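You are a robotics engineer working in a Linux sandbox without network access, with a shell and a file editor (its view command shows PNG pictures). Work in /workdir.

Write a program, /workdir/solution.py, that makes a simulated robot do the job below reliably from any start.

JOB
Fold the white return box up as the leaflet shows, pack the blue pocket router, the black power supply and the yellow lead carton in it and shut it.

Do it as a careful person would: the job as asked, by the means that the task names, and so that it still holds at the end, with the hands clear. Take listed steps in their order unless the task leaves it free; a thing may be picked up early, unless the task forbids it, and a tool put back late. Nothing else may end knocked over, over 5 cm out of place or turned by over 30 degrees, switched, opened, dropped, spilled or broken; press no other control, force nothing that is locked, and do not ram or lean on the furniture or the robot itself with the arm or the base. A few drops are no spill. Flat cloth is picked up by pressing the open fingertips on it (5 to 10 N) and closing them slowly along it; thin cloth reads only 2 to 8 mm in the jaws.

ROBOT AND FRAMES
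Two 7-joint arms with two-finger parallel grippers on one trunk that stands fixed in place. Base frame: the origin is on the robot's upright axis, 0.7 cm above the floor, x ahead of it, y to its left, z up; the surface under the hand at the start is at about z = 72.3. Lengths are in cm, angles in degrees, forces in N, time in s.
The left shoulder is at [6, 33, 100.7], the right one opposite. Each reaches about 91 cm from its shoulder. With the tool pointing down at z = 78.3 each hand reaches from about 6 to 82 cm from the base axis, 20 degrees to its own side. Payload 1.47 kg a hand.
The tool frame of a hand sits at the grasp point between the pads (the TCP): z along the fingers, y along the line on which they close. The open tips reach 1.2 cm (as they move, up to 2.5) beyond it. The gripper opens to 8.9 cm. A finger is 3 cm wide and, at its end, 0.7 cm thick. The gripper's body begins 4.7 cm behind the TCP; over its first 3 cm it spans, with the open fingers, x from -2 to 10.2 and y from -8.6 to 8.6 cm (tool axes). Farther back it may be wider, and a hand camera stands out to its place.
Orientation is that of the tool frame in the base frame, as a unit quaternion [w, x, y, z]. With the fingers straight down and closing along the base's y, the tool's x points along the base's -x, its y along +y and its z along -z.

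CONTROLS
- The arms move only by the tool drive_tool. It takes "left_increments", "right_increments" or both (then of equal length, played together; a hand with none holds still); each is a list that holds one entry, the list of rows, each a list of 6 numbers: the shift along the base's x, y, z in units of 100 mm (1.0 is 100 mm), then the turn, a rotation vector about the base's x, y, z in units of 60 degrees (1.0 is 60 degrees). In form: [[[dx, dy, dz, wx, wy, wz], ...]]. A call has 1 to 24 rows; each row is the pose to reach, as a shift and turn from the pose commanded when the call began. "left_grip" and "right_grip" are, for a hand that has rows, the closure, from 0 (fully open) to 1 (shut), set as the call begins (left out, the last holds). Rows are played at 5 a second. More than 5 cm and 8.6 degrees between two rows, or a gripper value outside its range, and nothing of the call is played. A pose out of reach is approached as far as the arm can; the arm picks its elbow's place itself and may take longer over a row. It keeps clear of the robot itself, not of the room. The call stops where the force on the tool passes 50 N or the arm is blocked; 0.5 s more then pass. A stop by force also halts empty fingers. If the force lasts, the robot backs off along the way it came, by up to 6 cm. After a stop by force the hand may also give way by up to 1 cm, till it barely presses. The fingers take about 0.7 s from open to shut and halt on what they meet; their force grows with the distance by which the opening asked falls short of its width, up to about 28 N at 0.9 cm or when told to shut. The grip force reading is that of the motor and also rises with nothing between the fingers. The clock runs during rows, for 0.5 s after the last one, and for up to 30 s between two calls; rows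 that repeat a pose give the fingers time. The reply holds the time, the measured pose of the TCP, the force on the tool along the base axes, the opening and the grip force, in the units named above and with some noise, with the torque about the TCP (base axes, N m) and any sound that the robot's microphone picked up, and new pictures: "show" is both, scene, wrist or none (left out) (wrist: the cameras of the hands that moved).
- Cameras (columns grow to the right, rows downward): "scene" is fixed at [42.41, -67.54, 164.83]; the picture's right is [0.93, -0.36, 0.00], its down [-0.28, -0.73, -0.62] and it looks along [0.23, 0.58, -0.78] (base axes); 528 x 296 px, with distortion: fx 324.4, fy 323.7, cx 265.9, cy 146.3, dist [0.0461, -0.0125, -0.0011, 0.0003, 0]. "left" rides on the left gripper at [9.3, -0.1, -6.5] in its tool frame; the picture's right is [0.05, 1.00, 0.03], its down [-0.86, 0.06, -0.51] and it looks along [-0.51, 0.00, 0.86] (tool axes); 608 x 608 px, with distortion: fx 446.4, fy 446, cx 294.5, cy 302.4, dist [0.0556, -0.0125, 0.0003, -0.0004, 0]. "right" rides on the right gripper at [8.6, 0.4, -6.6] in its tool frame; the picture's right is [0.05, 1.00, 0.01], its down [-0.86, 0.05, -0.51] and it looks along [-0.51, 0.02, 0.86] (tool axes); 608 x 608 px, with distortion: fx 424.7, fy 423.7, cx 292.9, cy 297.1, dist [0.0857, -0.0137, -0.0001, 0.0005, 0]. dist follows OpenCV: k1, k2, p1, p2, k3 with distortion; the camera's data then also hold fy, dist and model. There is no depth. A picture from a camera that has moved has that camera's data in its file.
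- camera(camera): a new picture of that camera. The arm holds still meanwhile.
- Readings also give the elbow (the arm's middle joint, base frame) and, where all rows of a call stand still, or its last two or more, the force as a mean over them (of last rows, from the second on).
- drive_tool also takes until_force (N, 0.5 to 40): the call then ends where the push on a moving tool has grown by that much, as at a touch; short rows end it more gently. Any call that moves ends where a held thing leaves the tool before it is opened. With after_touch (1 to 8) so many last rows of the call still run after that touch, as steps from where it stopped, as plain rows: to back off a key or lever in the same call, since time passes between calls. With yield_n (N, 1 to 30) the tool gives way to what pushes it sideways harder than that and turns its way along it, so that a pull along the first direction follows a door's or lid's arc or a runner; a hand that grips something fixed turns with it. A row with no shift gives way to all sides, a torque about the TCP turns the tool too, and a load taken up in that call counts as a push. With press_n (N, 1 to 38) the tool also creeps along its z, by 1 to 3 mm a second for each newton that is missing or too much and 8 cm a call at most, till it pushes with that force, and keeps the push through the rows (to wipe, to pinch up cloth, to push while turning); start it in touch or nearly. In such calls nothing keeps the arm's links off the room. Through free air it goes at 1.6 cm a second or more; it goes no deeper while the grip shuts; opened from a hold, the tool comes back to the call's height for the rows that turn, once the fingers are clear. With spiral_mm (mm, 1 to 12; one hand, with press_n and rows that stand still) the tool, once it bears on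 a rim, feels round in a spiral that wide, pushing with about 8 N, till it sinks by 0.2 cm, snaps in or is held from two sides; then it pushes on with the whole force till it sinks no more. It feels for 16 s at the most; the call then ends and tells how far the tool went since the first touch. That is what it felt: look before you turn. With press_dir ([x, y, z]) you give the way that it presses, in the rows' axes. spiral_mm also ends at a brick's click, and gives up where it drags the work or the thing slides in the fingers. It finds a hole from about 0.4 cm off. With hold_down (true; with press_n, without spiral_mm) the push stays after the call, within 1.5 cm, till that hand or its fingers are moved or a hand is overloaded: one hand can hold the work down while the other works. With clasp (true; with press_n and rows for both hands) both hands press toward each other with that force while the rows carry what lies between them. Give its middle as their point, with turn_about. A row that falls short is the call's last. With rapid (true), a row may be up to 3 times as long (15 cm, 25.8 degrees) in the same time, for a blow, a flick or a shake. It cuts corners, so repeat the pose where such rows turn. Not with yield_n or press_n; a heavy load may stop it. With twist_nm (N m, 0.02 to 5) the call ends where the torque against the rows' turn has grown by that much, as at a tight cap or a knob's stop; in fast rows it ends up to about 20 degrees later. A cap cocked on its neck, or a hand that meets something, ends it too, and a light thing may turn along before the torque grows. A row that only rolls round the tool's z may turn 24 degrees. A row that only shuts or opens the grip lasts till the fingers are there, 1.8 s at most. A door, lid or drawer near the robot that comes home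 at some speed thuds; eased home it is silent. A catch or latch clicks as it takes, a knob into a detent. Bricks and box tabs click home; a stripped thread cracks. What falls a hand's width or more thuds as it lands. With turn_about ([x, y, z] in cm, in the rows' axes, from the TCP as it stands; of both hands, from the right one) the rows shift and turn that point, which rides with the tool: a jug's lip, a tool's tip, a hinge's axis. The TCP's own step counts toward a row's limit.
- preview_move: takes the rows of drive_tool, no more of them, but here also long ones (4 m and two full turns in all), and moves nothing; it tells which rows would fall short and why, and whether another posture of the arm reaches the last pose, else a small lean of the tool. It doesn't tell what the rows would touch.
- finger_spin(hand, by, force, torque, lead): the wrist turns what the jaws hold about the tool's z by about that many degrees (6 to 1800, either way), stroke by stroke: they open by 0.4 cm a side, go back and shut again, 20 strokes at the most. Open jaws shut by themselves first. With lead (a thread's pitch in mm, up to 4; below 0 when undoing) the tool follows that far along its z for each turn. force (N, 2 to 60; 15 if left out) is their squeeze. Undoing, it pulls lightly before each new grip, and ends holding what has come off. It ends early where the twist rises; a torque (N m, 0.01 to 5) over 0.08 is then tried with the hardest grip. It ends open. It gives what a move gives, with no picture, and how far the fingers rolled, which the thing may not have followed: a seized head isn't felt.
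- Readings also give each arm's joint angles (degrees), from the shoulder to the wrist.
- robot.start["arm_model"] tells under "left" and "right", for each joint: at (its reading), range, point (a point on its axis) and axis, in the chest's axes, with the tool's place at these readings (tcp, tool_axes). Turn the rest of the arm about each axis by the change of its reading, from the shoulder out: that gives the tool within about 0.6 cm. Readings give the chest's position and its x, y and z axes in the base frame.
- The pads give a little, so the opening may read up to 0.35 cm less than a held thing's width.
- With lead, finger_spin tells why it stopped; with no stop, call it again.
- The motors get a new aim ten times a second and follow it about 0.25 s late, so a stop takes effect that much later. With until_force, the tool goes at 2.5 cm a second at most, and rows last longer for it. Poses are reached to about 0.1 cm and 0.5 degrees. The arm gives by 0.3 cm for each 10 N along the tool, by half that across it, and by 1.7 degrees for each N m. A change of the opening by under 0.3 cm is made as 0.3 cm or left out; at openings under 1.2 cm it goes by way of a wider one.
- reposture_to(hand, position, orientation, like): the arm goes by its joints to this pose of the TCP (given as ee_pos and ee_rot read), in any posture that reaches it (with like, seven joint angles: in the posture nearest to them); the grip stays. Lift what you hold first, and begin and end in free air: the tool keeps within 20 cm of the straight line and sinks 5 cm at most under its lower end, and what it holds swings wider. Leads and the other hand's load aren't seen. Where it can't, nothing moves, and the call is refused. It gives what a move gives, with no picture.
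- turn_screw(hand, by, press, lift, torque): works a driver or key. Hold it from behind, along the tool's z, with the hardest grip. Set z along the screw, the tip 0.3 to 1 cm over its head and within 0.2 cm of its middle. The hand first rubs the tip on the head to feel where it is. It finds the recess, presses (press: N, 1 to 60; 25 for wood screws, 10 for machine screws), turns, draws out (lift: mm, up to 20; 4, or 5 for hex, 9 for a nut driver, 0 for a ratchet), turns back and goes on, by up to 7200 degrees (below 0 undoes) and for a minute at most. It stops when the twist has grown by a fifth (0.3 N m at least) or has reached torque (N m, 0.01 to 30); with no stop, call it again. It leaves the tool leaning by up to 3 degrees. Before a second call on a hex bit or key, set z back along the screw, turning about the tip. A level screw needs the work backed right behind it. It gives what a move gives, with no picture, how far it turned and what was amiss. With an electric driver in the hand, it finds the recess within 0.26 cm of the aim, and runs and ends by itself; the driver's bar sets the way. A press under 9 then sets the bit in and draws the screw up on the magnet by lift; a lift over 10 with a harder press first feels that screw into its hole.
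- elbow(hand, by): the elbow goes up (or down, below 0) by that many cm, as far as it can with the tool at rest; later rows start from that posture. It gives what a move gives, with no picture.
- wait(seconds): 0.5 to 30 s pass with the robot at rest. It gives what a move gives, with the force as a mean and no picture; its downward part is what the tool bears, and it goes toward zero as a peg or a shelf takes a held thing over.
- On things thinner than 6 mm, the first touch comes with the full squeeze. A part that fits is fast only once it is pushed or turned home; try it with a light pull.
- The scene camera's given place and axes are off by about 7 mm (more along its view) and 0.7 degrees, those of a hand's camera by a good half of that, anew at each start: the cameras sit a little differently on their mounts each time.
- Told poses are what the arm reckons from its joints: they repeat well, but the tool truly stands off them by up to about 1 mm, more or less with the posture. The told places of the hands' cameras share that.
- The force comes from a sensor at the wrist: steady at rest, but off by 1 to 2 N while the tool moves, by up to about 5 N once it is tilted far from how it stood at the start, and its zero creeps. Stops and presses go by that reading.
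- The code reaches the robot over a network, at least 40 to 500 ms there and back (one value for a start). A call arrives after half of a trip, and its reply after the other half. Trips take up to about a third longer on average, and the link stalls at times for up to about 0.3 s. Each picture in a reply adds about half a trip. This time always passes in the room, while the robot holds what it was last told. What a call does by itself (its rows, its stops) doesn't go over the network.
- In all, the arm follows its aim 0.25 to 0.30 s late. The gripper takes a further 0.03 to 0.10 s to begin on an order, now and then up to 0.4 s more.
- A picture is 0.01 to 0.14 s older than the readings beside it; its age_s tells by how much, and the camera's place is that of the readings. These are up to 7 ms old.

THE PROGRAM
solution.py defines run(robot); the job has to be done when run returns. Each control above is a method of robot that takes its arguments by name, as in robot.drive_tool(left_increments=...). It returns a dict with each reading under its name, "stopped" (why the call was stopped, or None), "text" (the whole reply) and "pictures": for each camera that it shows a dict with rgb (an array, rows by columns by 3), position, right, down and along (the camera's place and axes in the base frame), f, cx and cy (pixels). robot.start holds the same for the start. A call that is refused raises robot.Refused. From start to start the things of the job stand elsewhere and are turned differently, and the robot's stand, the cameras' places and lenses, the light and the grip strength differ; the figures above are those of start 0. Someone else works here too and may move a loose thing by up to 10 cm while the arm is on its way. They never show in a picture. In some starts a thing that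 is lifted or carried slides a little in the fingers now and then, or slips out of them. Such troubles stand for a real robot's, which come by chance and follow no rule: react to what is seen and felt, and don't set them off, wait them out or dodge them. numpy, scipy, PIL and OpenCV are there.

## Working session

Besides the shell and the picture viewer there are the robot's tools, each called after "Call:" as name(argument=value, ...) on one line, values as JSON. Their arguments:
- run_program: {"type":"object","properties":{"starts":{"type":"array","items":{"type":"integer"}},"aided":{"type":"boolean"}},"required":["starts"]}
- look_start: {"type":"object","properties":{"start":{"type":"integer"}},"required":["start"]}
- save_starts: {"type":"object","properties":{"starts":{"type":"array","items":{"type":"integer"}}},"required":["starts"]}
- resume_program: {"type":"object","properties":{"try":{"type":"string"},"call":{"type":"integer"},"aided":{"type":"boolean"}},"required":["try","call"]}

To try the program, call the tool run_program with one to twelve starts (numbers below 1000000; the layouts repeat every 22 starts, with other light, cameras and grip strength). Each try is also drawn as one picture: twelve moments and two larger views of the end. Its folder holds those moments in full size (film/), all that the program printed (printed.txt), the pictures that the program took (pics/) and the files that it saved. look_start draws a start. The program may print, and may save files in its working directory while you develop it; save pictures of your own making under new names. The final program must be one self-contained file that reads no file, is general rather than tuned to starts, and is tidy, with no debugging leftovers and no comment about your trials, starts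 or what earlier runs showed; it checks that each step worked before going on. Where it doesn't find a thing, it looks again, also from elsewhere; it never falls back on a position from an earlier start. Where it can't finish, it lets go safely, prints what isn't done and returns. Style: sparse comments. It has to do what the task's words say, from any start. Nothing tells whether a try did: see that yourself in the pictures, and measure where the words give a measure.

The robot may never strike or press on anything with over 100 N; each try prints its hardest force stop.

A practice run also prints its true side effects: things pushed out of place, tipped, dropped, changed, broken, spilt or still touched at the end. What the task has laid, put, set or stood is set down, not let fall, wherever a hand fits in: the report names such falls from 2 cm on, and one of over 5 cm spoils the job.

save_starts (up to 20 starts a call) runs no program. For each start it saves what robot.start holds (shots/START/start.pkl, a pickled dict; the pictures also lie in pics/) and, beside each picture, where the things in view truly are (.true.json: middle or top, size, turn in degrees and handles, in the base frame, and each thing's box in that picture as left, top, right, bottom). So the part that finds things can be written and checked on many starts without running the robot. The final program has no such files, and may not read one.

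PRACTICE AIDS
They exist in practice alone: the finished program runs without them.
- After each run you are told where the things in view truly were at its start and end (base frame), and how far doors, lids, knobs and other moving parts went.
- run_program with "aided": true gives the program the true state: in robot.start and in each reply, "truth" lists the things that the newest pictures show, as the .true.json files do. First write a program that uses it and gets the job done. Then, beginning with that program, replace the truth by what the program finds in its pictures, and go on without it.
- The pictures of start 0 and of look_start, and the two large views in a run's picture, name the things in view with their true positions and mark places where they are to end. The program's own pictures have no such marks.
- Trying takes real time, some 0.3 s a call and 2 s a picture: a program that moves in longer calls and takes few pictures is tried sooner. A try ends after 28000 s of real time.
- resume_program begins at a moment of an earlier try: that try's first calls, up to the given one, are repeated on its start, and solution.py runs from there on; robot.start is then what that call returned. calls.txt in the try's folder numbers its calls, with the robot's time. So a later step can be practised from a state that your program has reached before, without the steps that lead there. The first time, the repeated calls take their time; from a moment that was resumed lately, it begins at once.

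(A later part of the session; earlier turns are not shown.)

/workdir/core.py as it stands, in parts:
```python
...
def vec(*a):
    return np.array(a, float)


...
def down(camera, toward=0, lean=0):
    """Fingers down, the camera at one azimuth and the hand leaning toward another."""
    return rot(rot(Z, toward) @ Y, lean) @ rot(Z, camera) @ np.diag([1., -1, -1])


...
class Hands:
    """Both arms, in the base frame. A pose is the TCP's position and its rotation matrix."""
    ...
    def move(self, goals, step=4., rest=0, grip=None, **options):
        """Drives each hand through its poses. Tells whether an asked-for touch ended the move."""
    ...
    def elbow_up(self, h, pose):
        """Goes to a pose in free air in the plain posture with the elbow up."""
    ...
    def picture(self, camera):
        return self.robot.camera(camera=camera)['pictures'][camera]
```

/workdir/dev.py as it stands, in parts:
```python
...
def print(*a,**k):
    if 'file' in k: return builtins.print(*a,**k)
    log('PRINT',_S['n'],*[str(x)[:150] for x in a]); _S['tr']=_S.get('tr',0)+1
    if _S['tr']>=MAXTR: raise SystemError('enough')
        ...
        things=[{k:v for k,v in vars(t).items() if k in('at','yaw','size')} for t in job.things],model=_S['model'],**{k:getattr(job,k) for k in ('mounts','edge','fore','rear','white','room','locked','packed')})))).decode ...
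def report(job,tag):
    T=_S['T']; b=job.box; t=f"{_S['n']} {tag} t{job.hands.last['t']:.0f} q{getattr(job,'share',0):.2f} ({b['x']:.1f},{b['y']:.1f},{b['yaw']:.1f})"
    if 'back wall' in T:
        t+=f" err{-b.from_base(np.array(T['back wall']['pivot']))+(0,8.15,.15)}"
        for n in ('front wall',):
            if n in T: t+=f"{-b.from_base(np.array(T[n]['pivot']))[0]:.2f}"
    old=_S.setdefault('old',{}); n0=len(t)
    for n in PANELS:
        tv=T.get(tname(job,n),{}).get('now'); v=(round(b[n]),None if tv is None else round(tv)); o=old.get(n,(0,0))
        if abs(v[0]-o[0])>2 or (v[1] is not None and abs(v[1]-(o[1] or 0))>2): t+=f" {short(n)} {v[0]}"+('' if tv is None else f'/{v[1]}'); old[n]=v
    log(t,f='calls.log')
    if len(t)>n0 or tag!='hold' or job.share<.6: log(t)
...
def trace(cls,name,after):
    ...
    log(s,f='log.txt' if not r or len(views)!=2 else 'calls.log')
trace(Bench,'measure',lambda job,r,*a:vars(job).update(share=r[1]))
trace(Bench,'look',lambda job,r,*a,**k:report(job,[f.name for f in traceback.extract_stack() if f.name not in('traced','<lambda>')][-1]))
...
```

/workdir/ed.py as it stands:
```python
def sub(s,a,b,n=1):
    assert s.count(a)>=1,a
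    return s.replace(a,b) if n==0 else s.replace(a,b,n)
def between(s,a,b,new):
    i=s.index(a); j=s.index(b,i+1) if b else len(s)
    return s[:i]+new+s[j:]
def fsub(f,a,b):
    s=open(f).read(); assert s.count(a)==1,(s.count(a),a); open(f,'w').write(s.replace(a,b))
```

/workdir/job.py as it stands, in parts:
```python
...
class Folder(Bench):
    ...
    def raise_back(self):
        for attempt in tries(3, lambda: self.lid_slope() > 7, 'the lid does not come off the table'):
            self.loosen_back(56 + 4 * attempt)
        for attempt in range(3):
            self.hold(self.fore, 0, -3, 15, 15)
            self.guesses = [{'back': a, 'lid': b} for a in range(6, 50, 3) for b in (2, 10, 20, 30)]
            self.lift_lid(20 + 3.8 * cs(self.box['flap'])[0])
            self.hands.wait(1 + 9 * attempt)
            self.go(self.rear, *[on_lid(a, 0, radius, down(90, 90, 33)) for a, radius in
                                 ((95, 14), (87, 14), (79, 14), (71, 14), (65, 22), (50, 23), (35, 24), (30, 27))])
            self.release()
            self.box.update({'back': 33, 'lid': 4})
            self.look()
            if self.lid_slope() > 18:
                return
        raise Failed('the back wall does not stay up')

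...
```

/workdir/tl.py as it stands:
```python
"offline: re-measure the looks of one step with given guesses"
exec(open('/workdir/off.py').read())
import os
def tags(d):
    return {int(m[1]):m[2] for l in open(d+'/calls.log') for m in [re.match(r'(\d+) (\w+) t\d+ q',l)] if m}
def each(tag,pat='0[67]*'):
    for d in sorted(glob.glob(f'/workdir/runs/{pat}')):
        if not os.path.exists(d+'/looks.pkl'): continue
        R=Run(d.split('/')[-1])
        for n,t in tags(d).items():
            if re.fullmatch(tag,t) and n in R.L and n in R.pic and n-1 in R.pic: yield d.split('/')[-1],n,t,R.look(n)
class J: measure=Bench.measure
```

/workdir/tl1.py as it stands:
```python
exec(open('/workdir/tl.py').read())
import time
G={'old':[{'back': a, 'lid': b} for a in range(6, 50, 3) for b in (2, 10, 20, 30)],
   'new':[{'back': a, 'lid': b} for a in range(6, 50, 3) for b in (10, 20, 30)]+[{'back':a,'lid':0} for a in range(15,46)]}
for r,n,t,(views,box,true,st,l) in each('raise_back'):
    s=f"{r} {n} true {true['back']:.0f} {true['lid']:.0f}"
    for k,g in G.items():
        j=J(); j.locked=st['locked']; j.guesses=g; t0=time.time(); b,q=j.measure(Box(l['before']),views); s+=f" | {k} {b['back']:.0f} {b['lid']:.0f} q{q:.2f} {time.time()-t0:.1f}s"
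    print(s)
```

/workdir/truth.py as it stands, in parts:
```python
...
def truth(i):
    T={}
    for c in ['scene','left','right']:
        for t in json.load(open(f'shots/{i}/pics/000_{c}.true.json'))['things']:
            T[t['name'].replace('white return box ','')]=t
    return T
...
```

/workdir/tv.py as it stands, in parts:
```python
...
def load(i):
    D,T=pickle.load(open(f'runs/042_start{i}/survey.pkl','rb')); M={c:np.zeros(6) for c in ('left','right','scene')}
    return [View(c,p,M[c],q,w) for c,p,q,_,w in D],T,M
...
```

```bash
cd /workdir && python3 - <<'E'
from ed import fsub
fsub('job.py',"""            self.guesses = [{'back': a, 'lid': b} for a in range(6, 50, 3) for b in (2, 10, 20, 30)]
""","""            self.guesses = [{'back': a, 'lid': b} for b, step in ((-.5, 1), (10, 3), (20, 3), (30, 3)) for a in range(6, 50, step)]
""")
fsub('dev.py',"trace(Bench,'measure',lambda job,r,*a:vars(job).update(share=r[1]))","trace(Bench,'measure',lambda job,r,*a:_S.setdefault('Q',{}).update({id(r[0]):r[1]}))")
fsub('dev.py',"def report(job,tag):\n","def report(job,tag):\n    job.share=_S['Q'].get(id(job.box),0)\n")
E
sed -i "s/^G=.*/G={'new':[{'back': a, 'lid': b} for b, step in ((-.5, 1), (10, 3), (20, 3), (30, 3)) for a in range(6, 50, step)]}/; /^   'new'/d" tl1.py; python3 tl1.py | cut -d'|' -f2 | tr '\n' ';'
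```

```text
 new 35 -1 q0.61 5.5s; new 35 -1 q0.64 6.0s; new 33 0 q0.71 4.9s; new 34 -1 q0.60 4.0s; new 34 -1 q0.59 3.9s; new 34 -1 q0.70 3.8s; new 34 -0 q0.62 4.8s; new 34 -1 q0.67 4.6s; new 33 -0 q0.61 3.9s; new 34 -0 q0.59 4.9s; new 34 0 q0.64 5.8s; new 35 -1 q0.64 5.4s; new 33 -0 q0.62 5.0s; new 32 1 q0.62 4.9s; new 34 0 q0.65 4.2s; new 33 0 q0.68 4.2s; new 34 -1 q0.60 3.9s; new 34 0 q0.66 3.9s; new 34 -1 q0.63 3.8s; new 34 -1 q0.68 4.3s;
```

View /workdir/runs/071_start325/film.png

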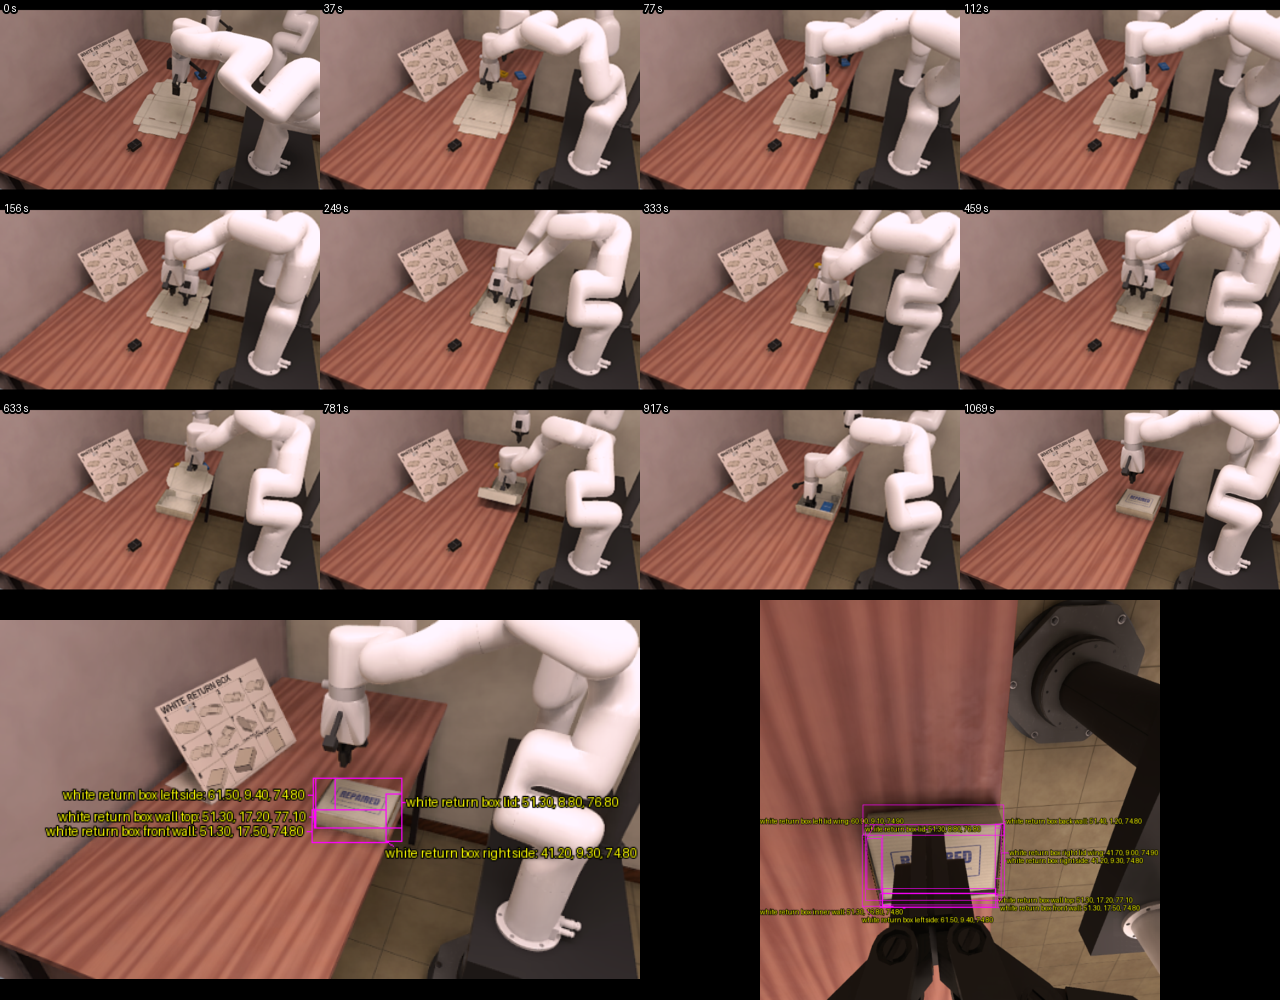

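```bash
cd /workdir && python3 - <<'E'
import glob,json,cv2,numpy as np
C=[]
for f in glob.glob('shots/*/pics/*.true.json'):
    d=json.load(open(f)); d=d if isinstance(d,list) else d.get('things',d)
    for t in d:
        if 'leaflet' in t['name']:
            k=[k for k in t if 'box' in k or 'pix' in k]
            b=t[k[0]]; C.append(((b[2]-b[0])*(b[3]-b[1]),f,b))
C.sort(reverse=True); print(len(C),[(int(a),f.split('/')[1],f.split('/')[-1][4:9]) for a,f,b in C[:24]])
ims=[];seen=set()
for a,f,b in C:
    s=int(f.split('/')[1])
    if b[1]<3 or b[0]<3 or s%22 in seen: continue
    im=cv2.imread(f.replace('.true.json','.png'))
    if b[2]>im.shape[1]-3: continue
    seen.add(s%22); x0,y0,x1,y1=[int(v) for v in b]; c=cv2.resize(im[y0:y1,x0:x1],(400,320),interpolation=cv2.INTER_CUBIC); cv2.putText(c,str(s),(5,25),0,.8,(0,0,255),2); ims.append(c)
ims=(ims+[0*ims[0]]*12)[:12]
cv2.imwrite('v/leaflets.png',np.vstack([np.hstack(ims[i:i+4]) for i in (0,4,8)]))
E
```

```text
0 []Traceback (most recent call last):
  File "<stdin>", line 17, in <module>
IndexError: list index out of range
```

View /workdir/v/leaflets.png

```text
The path /workdir/v/leaflets.png does not exist. Please provide a valid path.
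```

```bash
cd /workdir && (cat core.py; cat <<'E'

def run(robot):
    hands=Hands(robot)
    hands.elbow_up('left',(vec(45,38,113),down(90)))
    hands.elbow_up('right',(vec(50,-20,108),down(-90)))
    hands.move({'right':[(vec(62,-4,101),down(-90,180,60))]},grip=0,rest=3)
    hands.picture('right')
    hands.move({'right':[(vec(62,-14,101),down(-90,160,60))]},grip=0,rest=3)
    hands.picture('right')
E
) > solution.py
```

```text
(no output)
```

Call:
run_program(starts=[2,7,9,17,115], aided=true)

```text
start 2: the program ran to its end; ended at 17 s after 6 calls; force stops 0; side effects: none; picture: runs/072_start2/film.png
truly, at the start (base frame, cm): white return box middle [58.9, -15.7, 73.9], turned 30.0 degrees; blue pocket router middle [62.4, 25.1, 74.9], turned 30.0 degrees; white return box inside top [58.8, -15.5, 74.0], turned 30.0 degrees; black power supply middle [70.1, -54.4, 74.9], turned -107.0 degrees; yellow lead carton middle [56.9, -41.6, 74.8], turned -106.0 degrees; white return box left front ear middle [53.3, -31.2, 73.9], turned to -0.0 degrees (shut 90.0, open 0.0); white return box left lid wing middle [38.6, -3.3, 73.9], turned to 0.0 degrees (shut 90.0, open 0.0); white return box lid flap middle [44.0, 10.5, 73.9], turned to 0.0 degrees (shut 90.0, open 0.0); white return box lid middle [48.7, 2.2, 73.9], turned to 0.0 degrees (shut 90.0, open 0.0); white return box left side middle [48.0, -21.9, 73.9], turned to 0.0 degrees (shut 90.0, open 0.0); white return box left back ear middle [42.8, -12.8, 73.9], turned to 0.0 degrees (shut 90.0, open 0.0); white return box back wall middle [53.7, -6.5, 73.9], turned to -0.0 degrees (shut 90.0, open 0.0); white return box right lid wing middle [58.6, 8.1, 73.9], turned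 to 0.0 degrees (shut 90.0, open 0.0); white return box front wall middle [64.1, -24.8, 73.9], turned to -0.0 degrees (shut 90.0, open 0.0); white return box wall top middle [65.4, -27.2, 73.9], turned to -0.0 degrees (shut 90.0, open 0.0); white return box inner wall middle [66.7, -29.5, 73.9], turned to -0.0 degrees (shut 90.0, open 0.0)
truly, at the end (base frame, cm): white return box middle [58.9, -15.7, 73.9], turned 30.0 degrees; blue pocket router middle [62.4, 25.1, 74.9], turned 30.0 degrees; white return box inside top [58.8, -15.5, 74.0], turned 30.0 degrees; black power supply middle [70.1, -54.4, 74.9], turned -107.0 degrees; yellow lead carton middle [56.9, -41.6, 74.8], turned -106.0 degrees; white return box right side middle [69.7, -9.5, 73.9], turned to 0.0 degrees (shut 90.0, open 0.0); white return box front wall middle [64.1, -24.8, 73.9], turned to -0.0 degrees (shut 90.0, open 0.0); white return box back wall middle [53.7, -6.5, 73.9], turned to -0.0 degrees (shut 90.0, open 0.0); white return box wall top middle [65.4, -27.2, 73.9], turned to -0.0 degrees (shut 90.0, open 0.0); white return box right back ear middle [64.5, -0.4, 73.9], turned to 0.0 degrees (shut 90.0, open 0.0); white return box right front ear middle [75.1, -18.8, 73.9], turned to -0.0 degrees (shut 90.0, open 0.0); white return box left side middle [48.0, -21.9, 73.9], turned to 0.0 degrees (shut 90.0, open 0.0); white return box inner wall middle [66.7, -29.5, 73.9], turned to -0.0 degrees (shut 90.0, open 0.0); white return box left back ear middle [42.8, -12.8, 73.9], turned to 0.0 degrees (shut 90.0, open 0.0); white return box left front ear middle [53.3, -31.2, 73.9], turned to -0.0 degrees (shut 90.0, open 0.0); white return box lid middle [48.7, 2.2, 73.9], turned to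 0.0 degrees (shut 90.0, open 0.0)
truly, parts that move: white return box left front ear turns from 90 (shut) to 0 (open) degrees: -0 at the start, -0 to -0 on the way, -0 at the end; white return box left lid wing turns from 90 (shut) to 0 (open) degrees: 0 at the start, 0 to 0 on the way, 0 at the end; white return box lid flap turns from 90 (shut) to 0 (open) degrees: 0 at the start, 0 to 0 on the way, 0 at the end; white return box lid turns from 90 (shut) to 0 (open) degrees: 0 at the start, 0 to 0 on the way, 0 at the end; white return box left side turns from 90 (shut) to 0 (open) degrees: 0 at the start, 0 to 0 on the way, 0 at the end; white return box left back ear turns from 90 (shut) to 0 (open) degrees: 0 at the start, 0 to 0 on the way, 0 at the end; white return box back wall turns from 90 (shut) to 0 (open) degrees: -0 at the start, -0 to -0 on the way, -0 at the end; white return box right lid wing turns from 90 (shut) to 0 (open) degrees: 0 at the start, 0 to 0 on the way, 0 at the end

start 7: the program ran to its end; ended at 19 s after 6 calls; force stops 0; side effects: none; picture: runs/072_start7/film.png
truly, at the start (base frame, cm): white return box middle [55.1, -11.3, 72.9], turned 3.0 degrees; blue pocket router middle [51.0, -36.8, 73.8], turned 72.0 degrees; white return box inside top [55.1, -11.1, 73.1], turned 3.0 degrees; black power supply middle [58.2, 32.3, 73.9], turned -36.0 degrees; yellow lead carton middle [66.0, -35.7, 73.9], turned 14.0 degrees; white return box left lid wing middle [42.6, 8.9, 72.9], turned to 0.0 degrees (shut 90.0, open 0.0); white return box lid middle [54.1, 9.2, 72.9], turned to 0.0 degrees (shut 90.0, open 0.0); white return box left back ear middle [42.1, -1.5, 72.9], turned to 0.0 degrees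 (shut 90.0, open 0.0); white return box back wall middle [54.6, -0.8, 72.9], turned to -0.0 degrees (shut 90.0, open 0.0); white return box lid flap middle [53.6, 18.7, 72.9], turned to 0.0 degrees (shut 90.0, open 0.0); white return box left side middle [42.6, -12.0, 72.9], turned to 0.0 degrees (shut 90.0, open 0.0); white return box right lid wing middle [65.6, 10.1, 72.9], turned to 0.0 degrees (shut 90.0, open 0.0); white return box right back ear middle [67.1, -0.2, 72.9], turned to 0.0 degrees (shut 90.0, open 0.0); white return box left front ear middle [43.2, -22.7, 72.9], turned to -0.0 degrees (shut 90.0, open 0.0); white return box inner wall middle [55.9, -27.1, 72.9], turned to 0.0 degrees (shut 90.0, open 0.0); white return box wall top middle [55.8, -24.5, 72.9], turned to -0.0 degrees (shut 90.0, open 0.0)
truly, at the end (base frame, cm): white return box middle [55.1, -11.3, 72.9], turned 3.0 degrees; blue pocket router middle [51.0, -36.8, 73.8], turned 72.0 degrees; white return box inside top [55.1, -11.1, 73.1], turned 3.0 degrees; black power supply middle [58.2, 32.3, 73.9], turned -36.0 degrees; yellow lead carton middle [66.0, -35.7, 73.9], turned 14.0 degrees; white return box right side middle [67.6, -10.7, 72.9], turned to 0.0 degrees (shut 90.0, open 0.0); white return box right front ear middle [68.2, -21.4, 72.9], turned to -0.0 degrees (shut 90.0, open 0.0); white return box front wall middle [55.7, -21.8, 72.9], turned to -0.0 degrees (shut 90.0, open 0.0); white return box wall top middle [55.8, -24.5, 72.9], turned to -0.0 degrees (shut 90.0, open 0.0); white return box inner wall middle [55.9, -27.1, 72.9], turned to 0.0 degrees (shut 90.0, open 0.0); white return box right back ear middle [67.1, -0.2, 72.9], turned to 0.0 degrees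 (shut 90.0, open 0.0); white return box back wall middle [54.6, -0.8, 72.9], turned to -0.0 degrees (shut 90.0, open 0.0); box leaflet middle [87.7, -11.9, 86.1], turned -84.0 degrees; white return box left side middle [42.6, -12.0, 72.9], turned to 0.0 degrees (shut 90.0, open 0.0); white return box left front ear middle [43.2, -22.7, 72.9], turned to -0.0 degrees (shut 90.0, open 0.0); white return box left back ear middle [42.1, -1.5, 72.9], turned to 0.0 degrees (shut 90.0, open 0.0)
truly, parts that move: white return box left lid wing turns from 90 (shut) to 0 (open) degrees: 0 at the start, 0 to 0 on the way, 0 at the end; white return box lid turns from 90 (shut) to 0 (open) degrees: 0 at the start, 0 to 0 on the way, 0 at the end; white return box left back ear turns from 90 (shut) to 0 (open) degrees: 0 at the start, 0 to 0 on the way, 0 at the end; white return box back wall turns from 90 (shut) to 0 (open) degrees: -0 at the start, -0 to -0 on the way, -0 at the end; white return box lid flap turns from 90 (shut) to 0 (open) degrees: 0 at the start, 0 to 0 on the way, 0 at the end; white return box left side turns from 90 (shut) to 0 (open) degrees: 0 at the start, 0 to 0 on the way, 0 at the end; white return box right lid wing turns from 90 (shut) to 0 (open) degrees: 0 at the start, 0 to 0 on the way, 0 at the end; white return box right back ear turns from 90 (shut) to 0 (open) degrees: 0 at the start, 0 to 0 on the way, 0 at the end

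start 9: the program ran to its end; ended at 13 s after 6 calls; force stops 0; side effects: none; picture: runs/072_start9/film.png
truly, at the start (base frame, cm): white return box middle [54.3, -19.3, 73.4], turned 3.0 degrees; blue pocket router middle [72.1, -45.5, 74.4], turned 119.0 degrees; white return box inside top [54.3, -19.1, 73.5], turned 3.0 degrees; black power supply middle [55.4, 20.3, 74.4], turned 118.0 degrees; yellow lead carton middle [74.2, -36.2, 74.3], turned 85.0 degrees; white return box left front ear middle [42.5, -30.7, 73.4], turned to -0.0 degrees (shut 90.0, open 0.0); white return box inner wall middle [55.3, -35.1, 73.4], turned to 0.0 degrees (shut 90.0, open 0.0); white return box left lid wing middle [41.6, 0.8, 73.4], turned to 0.0 degrees (shut 90.0, open 0.0); white return box wall top middle [55.1, -32.5, 73.4], turned to -0.0 degrees (shut 90.0, open 0.0); white return box lid middle [53.1, 1.2, 73.4], turned to 0.0 degrees (shut 90.0, open 0.0); white return box front wall middle [55.0, -29.8, 73.4], turned to -0.0 degrees (shut 90.0, open 0.0); white return box left back ear middle [41.2, -9.6, 73.4], turned to 0.0 degrees (shut 90.0, open 0.0); white return box back wall middle [53.7, -8.8, 73.4], turned to -0.0 degrees (shut 90.0, open 0.0); white return box lid flap middle [52.6, 10.7, 73.4], turned to 0.0 degrees (shut 90.0, open 0.0); white return box left side middle [41.8, -20.0, 73.4], turned to 0.0 degrees (shut 90.0, open 0.0); white return box right lid wing middle [64.6, 2.2, 73.4], turned to 0.0 degrees (shut 90.0, open 0.0)
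truly, at the end (base frame, cm): white return box middle [54.3, -19.3, 73.4], turned 3.0 degrees; white return box inside top [54.3, -19.1, 73.5], turned 3.0 degrees; black power supply middle [55.4, 20.3, 74.4], turned 118.0 degrees; yellow lead carton middle [74.2, -36.2, 74.3], turned 85.0 degrees; white return box right side middle [66.8, -18.5, 73.4], turned to 0.0 degrees (shut 90.0, open 0.0); white return box right back ear middle [66.2, -8.1, 73.4], turned to 0.0 degrees (shut 90.0, open 0.0); white return box back wall middle [53.7, -8.8, 73.4], turned to -0.0 degrees (shut 90.0, open 0.0); white return box right front ear middle [67.4, -29.3, 73.4], turned to -0.0 degrees (shut 90.0, open 0.0); white return box right lid wing middle [64.6, 2.2, 73.4], turned to 0.0 degrees (shut 90.0, open 0.0); white return box front wall middle [55.0, -29.8, 73.4], turned to -0.0 degrees (shut 90.0, open 0.0); white return box lid middle [53.1, 1.2, 73.4], turned to 0.0 degrees (shut 90.0, open 0.0); box leaflet middle [89.4, -9.9, 86.5], turned -93.0 degrees; white return box wall top middle [55.1, -32.5, 73.4], turned to -0.0 degrees (shut 90.0, open 0.0); white return box left side middle [41.8, -20.0, 73.4], turned to 0.0 degrees (shut 90.0, open 0.0); white return box left back ear middle [41.2, -9.6, 73.4], turned to 0.0 degrees (shut 90.0, open 0.0); white return box inner wall middle [55.3, -35.1, 73.4], turned to 0.0 degrees (shut 90.0, open 0.0)
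truly, parts that move: white return box left front ear turns from 90 (shut) to 0 (open) degrees: -0 at the start, -0 to -0 on the way, -0 at the end; white return box inner wall turns from 90 (shut) to 0 (open) degrees: 0 at the start, 0 to 0 on the way, 0 at the end; white return box left lid wing turns from 90 (shut) to 0 (open) degrees: 0 at the start, 0 to 0 on the way, 0 at the end; white return box wall top turns from 90 (shut) to 0 (open) degrees: -0 at the start, -0 to -0 on the way, -0 at the end; white return box lid turns from 90 (shut) to 0 (open) degrees: 0 at the start, 0 to 0 on the way, 0 at the end; white return box front wall turns from 90 (shut) to 0 (open) degrees: -0 at the start, -0 to -0 on the way, -0 at the end; white return box left back ear turns from 90 (shut) to 0 (open) degrees: 0 at the start, 0 to 0 on the way, 0 at the end; white return box back wall turns from 90 (shut) to 0 (open) degrees: -0 at the start, -0 to -0 on the way, -0 at the end

start 17: the program ran to its end; ended at 17 s after 6 calls; force stops 0; side effects: none; picture: runs/072_start17/film.png
truly, at the start (base frame, cm): white return box middle [56.5, 15.6, 72.4], turned -174.0 degrees; blue pocket router middle [48.5, -26.4, 73.3], turned -143.0 degrees; white return box inside top [56.5, 15.5, 72.5], turned -174.0 degrees; black power supply middle [61.3, 44.9, 73.5], turned -22.0 degrees; yellow lead carton middle [60.9, -24.1, 73.3], turned 72.0 degrees; white return box lid flap middle [59.5, -14.3, 72.4], turned to 0.0 degrees (shut 90.0, open 0.0); white return box lid middle [58.5, -4.8, 72.4], turned to 0.0 degrees (shut 90.0, open 0.0); white return box right lid wing middle [47.1, -6.3, 72.4], turned to 0.0 degrees (shut 90.0, open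 0.0); white return box left lid wing middle [70.0, -3.9, 72.4], turned to 0.0 degrees (shut 90.0, open 0.0); white return box back wall middle [57.5, 5.2, 72.4], turned to -0.0 degrees (shut 90.0, open 0.0); white return box right front ear middle [43.0, 25.1, 72.4], turned to -0.0 degrees (shut 90.0, open 0.0); white return box right back ear middle [45.1, 3.9, 72.4], turned to 0.0 degrees (shut 90.0, open 0.0); white return box inner wall middle [54.9, 31.4, 72.4], turned to 0.0 degrees (shut 90.0, open 0.0); white return box wall top middle [55.1, 28.8, 72.4], turned to -0.0 degrees (shut 90.0, open 0.0); white return box front wall middle [55.4, 26.1, 72.4], turned to -0.0 degrees (shut 90.0, open 0.0); white return box left back ear middle [70.0, 6.5, 72.4], turned to 0.0 degrees (shut 90.0, open 0.0)
truly, at the end (base frame, cm): white return box middle [56.5, 15.6, 72.4], turned -174.0 degrees; blue pocket router middle [48.5, -26.4, 73.3], turned -143.0 degrees; white return box inside top [56.5, 15.5, 72.5], turned -174.0 degrees; black power supply middle [61.3, 44.9, 73.5], turned -22.0 degrees; yellow lead carton middle [60.9, -24.1, 73.3], turned 72.0 degrees; white return box lid flap middle [59.5, -14.3, 72.4], turned to 0.0 degrees (shut 90.0, open 0.0); white return box lid middle [58.5, -4.8, 72.4], turned to 0.0 degrees (shut 90.0, open 0.0); white return box left lid wing middle [70.0, -3.9, 72.4], turned to 0.0 degrees (shut 90.0, open 0.0); white return box right lid wing middle [47.1, -6.3, 72.4], turned to 0.0 degrees (shut 90.0, open 0.0); white return box back wall middle [57.5, 5.2, 72.4], turned to -0.0 degrees (shut 90.0, open 0.0); white return box left back ear middle [70.0, 6.5, 72.4], turned to 0.0 degrees (shut 90.0, open 0.0); white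 return box right back ear middle [45.1, 3.9, 72.4], turned to 0.0 degrees (shut 90.0, open 0.0); box leaflet middle [97.0, -1.6, 85.5], turned -101.0 degrees; white return box inner wall middle [54.9, 31.4, 72.4], turned to 0.0 degrees (shut 90.0, open 0.0); white return box right front ear middle [43.0, 25.1, 72.4], turned to -0.0 degrees (shut 90.0, open 0.0); white return box left side middle [68.9, 16.9, 72.4], turned to 0.0 degrees (shut 90.0, open 0.0)
truly, parts that move: white return box lid flap turns from 90 (shut) to 0 (open) degrees: 0 at the start, 0 to 0 on the way, 0 at the end; white return box lid turns from 90 (shut) to 0 (open) degrees: 0 at the start, 0 to 0 on the way, 0 at the end; white return box right lid wing turns from 90 (shut) to 0 (open) degrees: 0 at the start, 0 to 0 on the way, 0 at the end; white return box left lid wing turns from 90 (shut) to 0 (open) degrees: 0 at the start, 0 to 0 on the way, 0 at the end; white return box back wall turns from 90 (shut) to 0 (open) degrees: -0 at the start, -0 to -0 on the way, -0 at the end; white return box right front ear turns from 90 (shut) to 0 (open) degrees: -0 at the start, -0 to -0 on the way, -0 at the end; white return box right back ear turns from 90 (shut) to 0 (open) degrees: 0 at the start, 0 to 0 on the way, 0 at the end; white return box inner wall turns from 90 (shut) to 0 (open) degrees: 0 at the start, 0 to 0 on the way, 0 at the end

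start 115: the program ran to its end; ended at 18 s after 6 calls; force stops 0; side effects: none; picture: runs/072_start115/film.png
truly, at the start (base frame, cm): white return box middle [60.6, -0.2, 72.9], turned 15.0 degrees; blue pocket router middle [75.2, -21.0, 73.9], turned 146.0 degrees; white return box inside top [60.5, -0.1, 73.1], turned 15.0 degrees; black power supply middle [58.8, 43.6, 73.9], turned -97.0 degrees; yellow lead carton middle [66.1, -34.6, 73.8], turned -149.0 degrees; white return box left front ear middle [51.3, -13.9, 72.9], turned to -0.0 degrees (shut 90.0, open 0.0); white return box left lid wing middle [44.0, 16.9, 72.9], turned to 0.0 degrees (shut 90.0, open 0.0); white return box left back ear middle [45.8, 6.6, 72.9], turned to 0.0 degrees (shut 90.0, open 0.0); white return box inner wall middle [64.7, -15.5, 72.9], turned to -0.0 degrees (shut 90.0, open 0.0); white return box wall top middle [64.0, -13.0, 72.9], turned to -0.0 degrees (shut 90.0, open 0.0); white return box lid middle [55.2, 19.6, 72.9], turned to -0.0 degrees (shut 90.0, open 0.0); white return box left side middle [48.5, -3.5, 72.9], turned to 0.0 degrees (shut 90.0, open 0.0); white return box back wall middle [57.8, 9.9, 72.9], turned to -0.0 degrees (shut 90.0, open 0.0); white return box front wall middle [63.3, -10.4, 72.9], turned to -0.0 degrees (shut 90.0, open 0.0); white return box lid flap middle [52.7, 28.8, 72.9], turned to 0.0 degrees (shut 90.0, open 0.0); white return box right lid wing middle [66.2, 22.9, 72.9], turned to 0.0 degrees (shut 90.0, open 0.0)
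truly, at the end (base frame, cm): white return box middle [60.6, -0.2, 72.9], turned 15.0 degrees; blue pocket router middle [75.2, -21.0, 73.9], turned 146.0 degrees; white return box inside top [60.5, -0.1, 73.1], turned 15.0 degrees; black power supply middle [58.8, 43.6, 73.9], turned -97.0 degrees; white return box wall top middle [64.0, -13.0, 72.9], turned to -0.0 degrees (shut 90.0, open 0.0); white return box inner wall middle [64.7, -15.5, 72.9], turned to -0.0 degrees (shut 90.0, open 0.0); white return box front wall middle [63.3, -10.4, 72.9], turned to -0.0 degrees (shut 90.0, open 0.0); white return box left front ear middle [51.3, -13.9, 72.9], turned to -0.0 degrees (shut 90.0, open 0.0); white return box right front ear middle [75.4, -7.3, 72.9], turned to -0.0 degrees (shut 90.0, open 0.0); white return box left side middle [48.5, -3.5, 72.9], turned to 0.0 degrees (shut 90.0, open 0.0); white return box right side middle [72.6, 3.0, 72.9], turned to 0.0 degrees (shut 90.0, open 0.0); white return box back wall middle [57.8, 9.9, 72.9], turned to -0.0 degrees (shut 90.0, open 0.0); white return box left back ear middle [45.8, 6.6, 72.9], turned to 0.0 degrees (shut 90.0, open 0.0); white return box right back ear middle [69.9, 13.1, 72.9], turned to 0.0 degrees (shut 90.0, open 0.0); white return box lid flap middle [52.7, 28.8, 72.9], turned to 0.0 degrees (shut 90.0, open 0.0); white return box lid middle [55.2, 19.6, 72.9], turned to -0.0 degrees (shut 90.0, open 0.0)
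truly, parts that move: white return box left front ear turns from 90 (shut) to 0 (open) degrees: -0 at the start, -0 to -0 on the way, -0 at the end; white return box left lid wing turns from 90 (shut) to 0 (open) degrees: 0 at the start, 0 to 0 on the way, 0 at the end; white return box left back ear turns from 90 (shut) to 0 (open) degrees: 0 at the start, 0 to 0 on the way, 0 at the end; white return box inner wall turns from 90 (shut) to 0 (open) degrees: -0 at the start, -0 to -0 on the way, -0 at the end; white return box wall top turns from 90 (shut) to 0 (open) degrees: -0 at the start, -0 to -0 on the way, -0 at the end; white return box lid turns from 90 (shut) to 0 (open) degrees: -0 at the start, -0 to -0 on the way, -0 at the end; white return box left side turns from 90 (shut) to 0 (open) degrees: 0 at the start, 0 to 0 on the way, 0 at the end; white return box back wall turns from 90 (shut) to 0 (open) degrees: -0 at the start, -0 to -0 on the way, -0 at the end
```

```bash
cd /workdir && ./B && python3 - <<'E'
import glob,cv2,numpy as np
rows=[[cv2.resize(cv2.rotate(cv2.imread(f),cv2.ROTATE_90_CLOCKWISE),(400,400),interpolation=cv2.INTER_AREA) for f in sorted(glob.glob(d+'/pics/*right.png'))[-2:]] for d in sorted(glob.glob('runs/072*'))]
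cv2.imwrite('v/leaflets.png',np.hstack([np.vstack(r) for r in rows]))
E
```

```text
(no output)
```

View /workdir/v/leaflets.png

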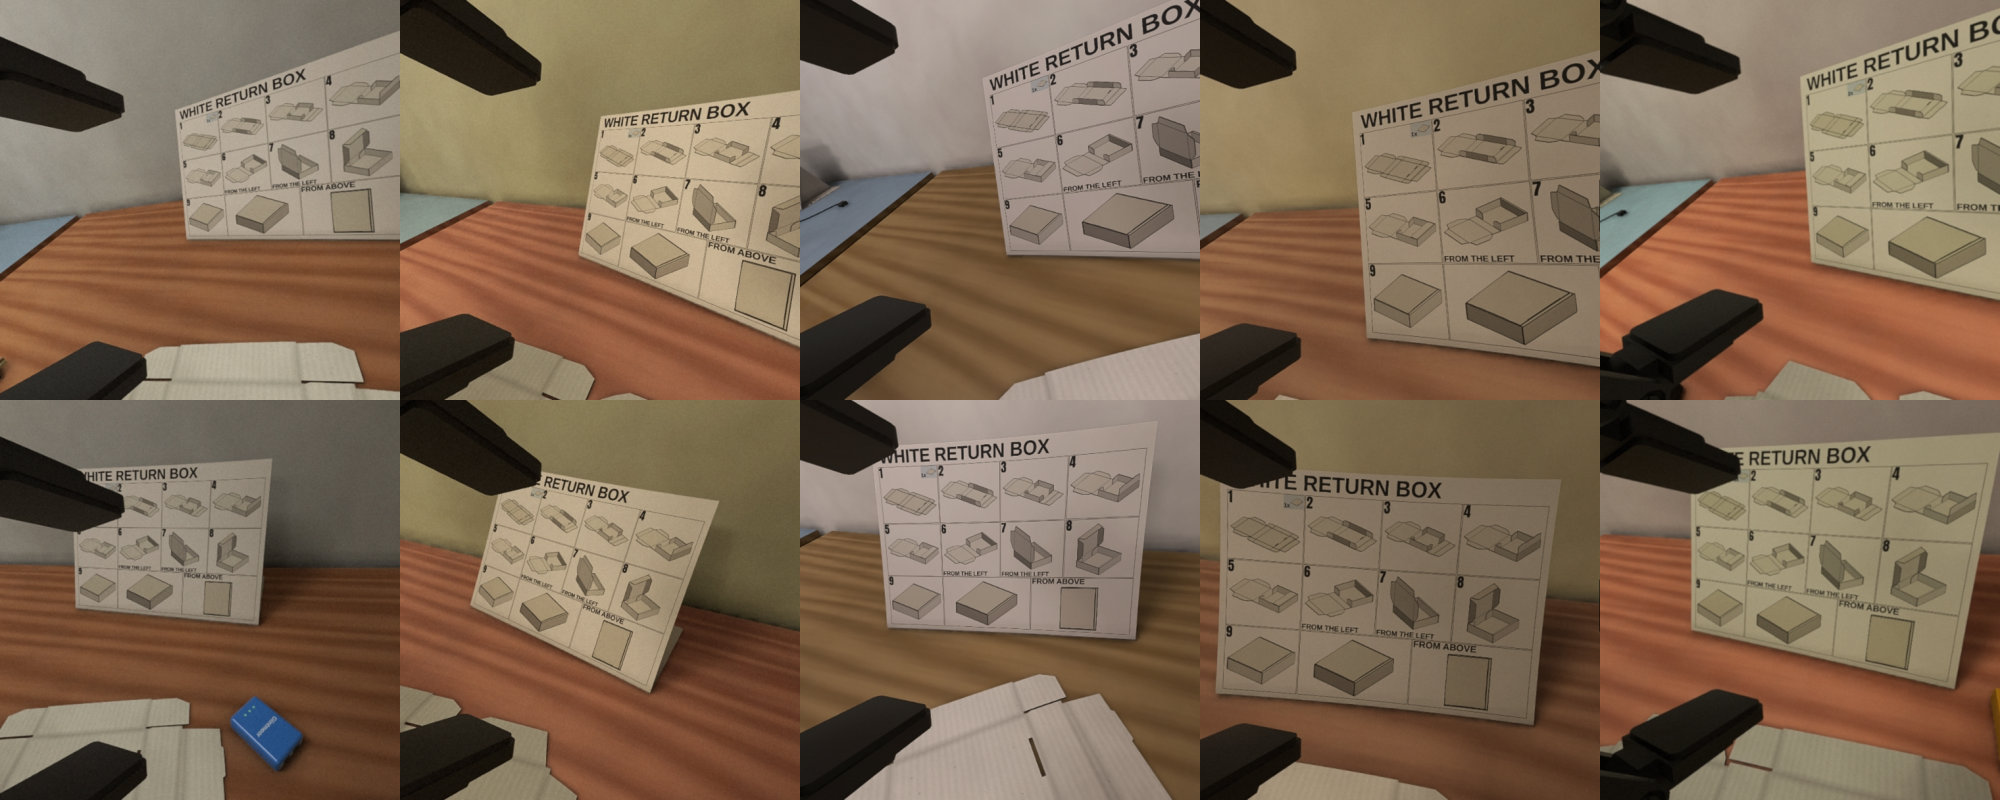

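```bash
cd /workdir && python3 - <<'E'
from ed import fsub
fsub('job.py',"hands.last['pictures'].get(h)","hands.last.get('pictures', {}).get(h)")
E
./B && python3 - <<'E'
import ast,re,collections
s=open('/workdir/solution.py').read(); t=ast.parse(s)
words=collections.Counter(re.findall(r'\w+',s))
print('defined once only:',[n.name for n in ast.walk(t) if isinstance(n,(ast.FunctionDef,ast.ClassDef)) and words[n.name]<2])
print('consts unused:',[x.id for n in t.body if isinstance(n,ast.Assign) for tg in n.targets for x in ast.walk(tg) if isinstance(x,ast.Name) and words[x.id]<2])
for f in ast.walk(t):
    if isinstance(f,ast.FunctionDef):
        loads={x.id for x in ast.walk(f) if isinstance(x,ast.Name) and isinstance(x.ctx,ast.Load)}
        un=[a.arg for a in f.args.args if a.arg not in loads and a.arg!='self']+[x.id for x in ast.walk(f) if isinstance(x,ast.Name) and isinstance(x.ctx,ast.Store) and x.id not in loads and x.id!='_']
        if un: print(f.name,un)
print(len(s.splitlines()),max(map(len,s.splitlines())),[w for w in ('truth','open','pickle','peek','print') if words[w]],s.count('#'))
E
grep -n "print\|open(" solution.py
```

```text
defined once only: ['run', '__missing__']
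consts unused: []
search_near ['score', 'score']
blue ['g']
yellow ['r']
black ['g']
glossy_black ['g']
__missing__ ['key']
slot ['h']
1540 143 ['print'] 1
1385:    def half_open(self, h):
1390:        if self.half_open(h) and self.hands.last[h + '_gripper_force'] <= 5:
1392:        return self.half_open(h) and self.hands.last[h + '_gripper_force'] > 5
1506:            if self.half_open(h):
1526:                print('Trouble:', trouble)
1540:        print('Not done:', ', '.join(what for what, _ in steps))
```

Call:
run_program(starts=[1000,1001,1002,1003,1004,1005,1006,1007,1008,1009,1010])

```text
start 1000: the program ran to its end; ended at 1041 s after 495 calls; force stops 0; side effects: none; picture: runs/073_start1000/film.png
truly, at the start (base frame, cm): white return box middle [57.0, 3.6, 73.5], turned -38.0 degrees; blue pocket router middle [55.5, -31.1, 74.4], turned 172.0 degrees; white return box inside top [57.1, 3.8, 73.7], turned -38.0 degrees; black power supply middle [52.5, 43.5, 74.5], turned 79.0 degrees; yellow lead carton middle [47.3, -25.7, 74.5], turned 14.0 degrees; white return box left side middle [47.2, 11.4, 73.5], turned to 0.0 degrees (shut 90.0, open 0.0); white return box left back ear middle [53.7, 19.6, 73.5], turned to 0.0 degrees (shut 90.0, open 0.0); white return box left front ear middle [40.5, 3.0, 73.5], turned to -0.0 degrees (shut 90.0, open 0.0); white return box inner wall middle [47.1, -8.8, 73.5], turned to 0.0 degrees (shut 90.0, open 0.0); white return box wall top middle [48.8, -6.7, 73.5], turned to -0.0 degrees (shut 90.0, open 0.0); white return box right front ear middle [60.1, -12.6, 73.5], turned to -0.0 degrees (shut 90.0, open 0.0); white return box back wall middle [63.5, 11.9, 73.5], turned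 to -0.0 degrees (shut 90.0, open 0.0); white return box left lid wing middle [60.9, 27.1, 73.5], turned to 0.0 degrees (shut 90.0, open 0.0); white return box front wall middle [50.4, -4.6, 73.5], turned to -0.0 degrees (shut 90.0, open 0.0); white return box lid middle [69.7, 19.7, 73.5], turned to 0.0 degrees (shut 90.0, open 0.0); white return box right side middle [66.8, -4.1, 73.5], turned to 0.0 degrees (shut 90.0, open 0.0)
truly, at the end (base frame, cm): white return box wall top middle [51.3, -17.0, 78.2], turned to 88.9 degrees (shut 90.0, open 0.0); white return box front wall middle [51.3, -17.3, 75.9], turned to 89.4 degrees (shut 90.0, open 0.0); white return box inner wall middle [51.3, -16.6, 75.9], turned to 90.2 degrees (shut 90.0, open 0.0); white return box lid flap middle [51.4, -16.2, 75.6], turned to 85.9 degrees (shut 90.0, open 0.0); white return box lid middle [52.0, -8.5, 77.9], turned to 93.9 degrees (shut 90.0, open 0.0); white return box right lid wing middle [61.5, -9.5, 76.1], turned to 93.1 degrees (shut 90.0, open 0.0); white return box left lid wing middle [42.4, -8.0, 76.1], turned to 92.9 degrees (shut 90.0, open 0.0); white return box right side middle [62.1, -9.9, 75.9], turned to 89.6 degrees (shut 90.0, open 0.0); white return box left side middle [41.8, -8.3, 75.9], turned to 89.6 degrees (shut 90.0, open 0.0); white return box back wall middle [52.6, -0.9, 75.9], turned to 88.5 degrees (shut 90.0, open 0.0)
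truly, parts that move: white return box left side turns from 90 (shut) to 0 (open) degrees: 0 at the start, 0 to 148.1 on the way, 89.6 at the end; white return box left back ear turns from 90 (shut) to 0 (open) degrees: 0 at the start, -34.7 to 157.3 on the way, 89.5 at the end; white return box left front ear turns from 90 (shut) to 0 (open) degrees: -0 at the start, -34.7 to 159.3 on the way, 89.6 at the end; white return box inner wall turns from 90 (shut) to 0 (open) degrees: 0 at the start, 0 to 108.6 on the way, 90.2 at the end; white return box wall top turns from 90 (shut) to 0 (open) degrees: -0 at the start, -0.1 to 98 on the way, 88.9 at the end; white return box right front ear turns from 90 (shut) to 0 (open) degrees: -0 at the start, -27.9 to 158.2 on the way, 89.6 at the end; white return box back wall turns from 90 (shut) to 0 (open) degrees: -0 at the start, -0 to 90.5 on the way, 88.5 at the end; white return box left lid wing turns from 90 (shut) to 0 (open) degrees: 0 at the start, 0 to 169 on the way, 92.9 at the end

start 1001: the program ran to its end; ended at 1153 s after 514 calls; force stops 0; side effects: none; picture: runs/073_start1001/film.png
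truly, at the start (base frame, cm): white return box middle [40.8, -0.9, 74.0], turned -23.0 degrees; blue pocket router middle [39.0, -32.4, 75.0], turned 88.0 degrees; white return box inside top [40.8, -0.7, 74.2], turned -23.0 degrees; black power supply middle [32.6, 32.7, 75.1], turned -109.0 degrees; yellow lead carton middle [57.3, -25.2, 74.9], turned 116.0 degrees; white return box back wall middle [44.9, 8.8, 74.0], turned to -0.0 degrees (shut 90.0, open 0.0); white return box lid middle [48.9, 18.0, 74.0], turned to 0.0 degrees (shut 90.0, open 0.0); white return box left back ear middle [33.4, 13.7, 74.0], turned to 0.0 degrees (shut 90.0, open 0.0); white return box left lid wing middle [38.4, 22.8, 74.0], turned to 0.0 degrees (shut 90.0, open 0.0); white return box right lid wing middle [59.6, 13.7, 74.0], turned to 0.0 degrees (shut 90.0, open 0.0); white return box right back ear middle [56.4, 3.8, 74.0], turned to 0.0 degrees (shut 90.0, open 0.0); white return box lid flap middle [52.7, 26.8, 74.0], turned to 0.0 degrees (shut 90.0, open 0.0); white return box left side middle [29.3, 4.1, 74.0], turned to 0.0 degrees (shut 90.0, open 0.0); white return box inner wall middle [34.5, -15.4, 74.0], turned to 0.0 degrees (shut 90.0, open 0.0); white return box right front ear middle [48.0, -15.7, 74.0], turned to -0.0 degrees (shut 90.0, open 0.0); white return box wall top middle [35.5, -13.0, 74.0], turned to -0.0 degrees (shut 90.0, open 0.0)
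truly, at the end (base frame, cm): white return box middle [40.9, -8.9, 74.0], turned -4.0 degrees; white return box inside top [40.9, -8.7, 74.2], turned -4.0 degrees; white return box wall top middle [40.3, -16.7, 78.7], turned to 89.0 degrees (shut 90.0, open 0.0); white return box front wall middle [40.3, -17.1, 76.4], turned to 89.4 degrees (shut 90.0, open 0.0); white return box inner wall middle [40.3, -16.3, 76.4], turned to 90.1 degrees (shut 90.0, open 0.0); white return box lid flap middle [40.4, -15.9, 76.1], turned to 86.2 degrees (shut 90.0, open 0.0); white return box lid middle [41.0, -8.3, 78.4], turned to 93.7 degrees (shut 90.0, open 0.0); white return box right lid wing middle [50.5, -9.3, 76.6], turned to 94.0 degrees (shut 90.0, open 0.0); white return box left lid wing middle [31.4, -7.8, 76.6], turned to 93.6 degrees (shut 90.0, open 0.0); white return box right side middle [51.0, -9.7, 76.4], turned to 89.5 degrees (shut 90.0, open 0.0); white return box left side middle [30.8, -8.1, 76.4], turned to 89.5 degrees (shut 90.0, open 0.0); white return box back wall middle [41.5, -0.7, 76.4], turned to 88.8 degrees (shut 90.0, open 0.0)
truly, parts that move: white return box back wall turns from 90 (shut) to 0 (open) degrees: -0 at the start, -0 to 90.5 on the way, 88.8 at the end; white return box lid turns from 90 (shut) to 0 (open) degrees: 0 at the start, -0.8 to 93.7 on the way, 93.7 at the end; white return box left back ear turns from 90 (shut) to 0 (open) degrees: 0 at the start, -27.9 to 156.1 on the way, 89.5 at the end; white return box left lid wing turns from 90 (shut) to 0 (open) degrees: 0 at the start, 0 to 168.9 on the way, 93.6 at the end; white return box right lid wing turns from 90 (shut) to 0 (open) degrees: 0 at the start, 0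 to 169.8 on the way, 94 at the end; white return box right back ear turns from 90 (shut) to 0 (open) degrees: 0 at the start, -28.3 to 156.3 on the way, 89.5 at the end; white return box lid flap turns from 90 (shut) to 0 (open) degrees: 0 at the start, 0 to 119.4 on the way, 86.2 at the end; white return box left side turns from 90 (shut) to 0 (open) degrees: 0 at the start, 0 to 146.5 on the way, 89.5 at the end

start 1002: the program ran to its end; ended at 989 s after 484 calls; force stops 0; side effects: none; picture: runs/073_start1002/film.png
truly, at the start (base frame, cm): white return box middle [60.4, -5.1, 73.9], turned -8.0 degrees; blue pocket router middle [51.3, -39.8, 74.8], turned 160.0 degrees; white return box inside top [60.4, -4.9, 74.0], turned -8.0 degrees; black power supply middle [70.8, -46.0, 74.9], turned 177.0 degrees; yellow lead carton middle [81.6, 25.4, 74.9], turned 20.0 degrees; white return box left front ear middle [46.5, -14.0, 73.9], turned to -0.0 degrees (shut 90.0, open 0.0); white return box inner wall middle [58.2, -20.8, 73.9], turned to 0.0 degrees (shut 90.0, open 0.0); white return box wall top middle [58.6, -18.2, 73.9], turned to -0.0 degrees (shut 90.0, open 0.0); white return box left back ear middle [49.5, 7.0, 73.9], turned to 0.0 degrees (shut 90.0, open 0.0); white return box left lid wing middle [51.9, 17.2, 73.9], turned to 0.0 degrees (shut 90.0, open 0.0); white return box front wall middle [59.0, -15.5, 73.9], turned to -0.0 degrees (shut 90.0, open 0.0); white return box left side middle [48.0, -3.3, 73.9], turned to 0.0 degrees (shut 90.0, open 0.0); white return box back wall middle [61.8, 5.4, 73.9], turned to -0.0 degrees (shut 90.0, open 0.0); white return box lid middle [63.2, 15.3, 73.9],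 turned to 0.0 degrees (shut 90.0, open 0.0); white return box lid flap middle [64.5, 24.7, 73.9], turned to 0.0 degrees (shut 90.0, open 0.0); white return box right front ear middle [71.3, -17.4, 73.9], turned to -0.0 degrees (shut 90.0, open 0.0)
truly, at the end (base frame, cm): white return box middle [57.9, -7.4, 73.9], turned -5.0 degrees; white return box wall top middle [57.1, -15.2, 78.6], turned to 88.7 degrees (shut 90.0, open 0.0); white return box lid flap middle [57.2, -14.4, 76.5], turned to 86.4 degrees (shut 90.0, open 0.0); white return box front wall middle [57.1, -15.5, 76.3], turned to 89.4 degrees (shut 90.0, open 0.0); white return box lid middle [57.9, -6.7, 78.5], turned to 93.3 degrees (shut 90.0, open 0.0); white return box right lid wing middle [67.5, -7.8, 76.7], turned to 93.3 degrees (shut 90.0, open 0.0); white return box left lid wing middle [48.3, -6.1, 76.7], turned to 91.2 degrees (shut 90.0, open 0.0); white return box right side middle [68.0, -8.3, 76.3], turned to 89.5 degrees (shut 90.0, open 0.0); white return box left side middle [47.7, -6.4, 76.3], turned to 89.7 degrees (shut 90.0, open 0.0); white return box back wall middle [58.6, 0.9, 76.3], turned to 87.4 degrees (shut 90.0, open 0.0)
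truly, parts that move: white return box left front ear turns from 90 (shut) to 0 (open) degrees: -0 at the start, -34.4 to 157.6 on the way, 89.6 at the end; white return box inner wall turns from 90 (shut) to 0 (open) degrees: 0 at the start, 0 to 108.7 on the way, 90.4 at the end; white return box wall top turns from 90 (shut) to 0 (open) degrees: -0 at the start, -0.1 to 98.1 on the way, 88.7 at the end; white return box left back ear turns from 90 (shut) to 0 (open) degrees: 0 at the start, -34.4 to 155.8 on the way, 89.4 at the end; white return box left lid wing turns from 90 (shut) to 0 (open) degrees: 0 at the start, 0 to 166.9 on the way, 91.2 at the end; white return box front wall turns from 90 (shut) to 0 (open) degrees: -0 at the start, -0 to 94.3 on the way, 89.4 at the end; white return box left side turns from 90 (shut) to 0 (open) degrees: 0 at the start, 0 to 148 on the way, 89.7 at the end; white return box back wall turns from 90 (shut) to 0 (open) degrees: -0 at the start, -0 to 90.5 on the way, 87.4 at the end

start 1003: the program ran to its end; ended at 1119 s after 547 calls; force stops 0; side effects: none; picture: runs/073_start1003/film.png
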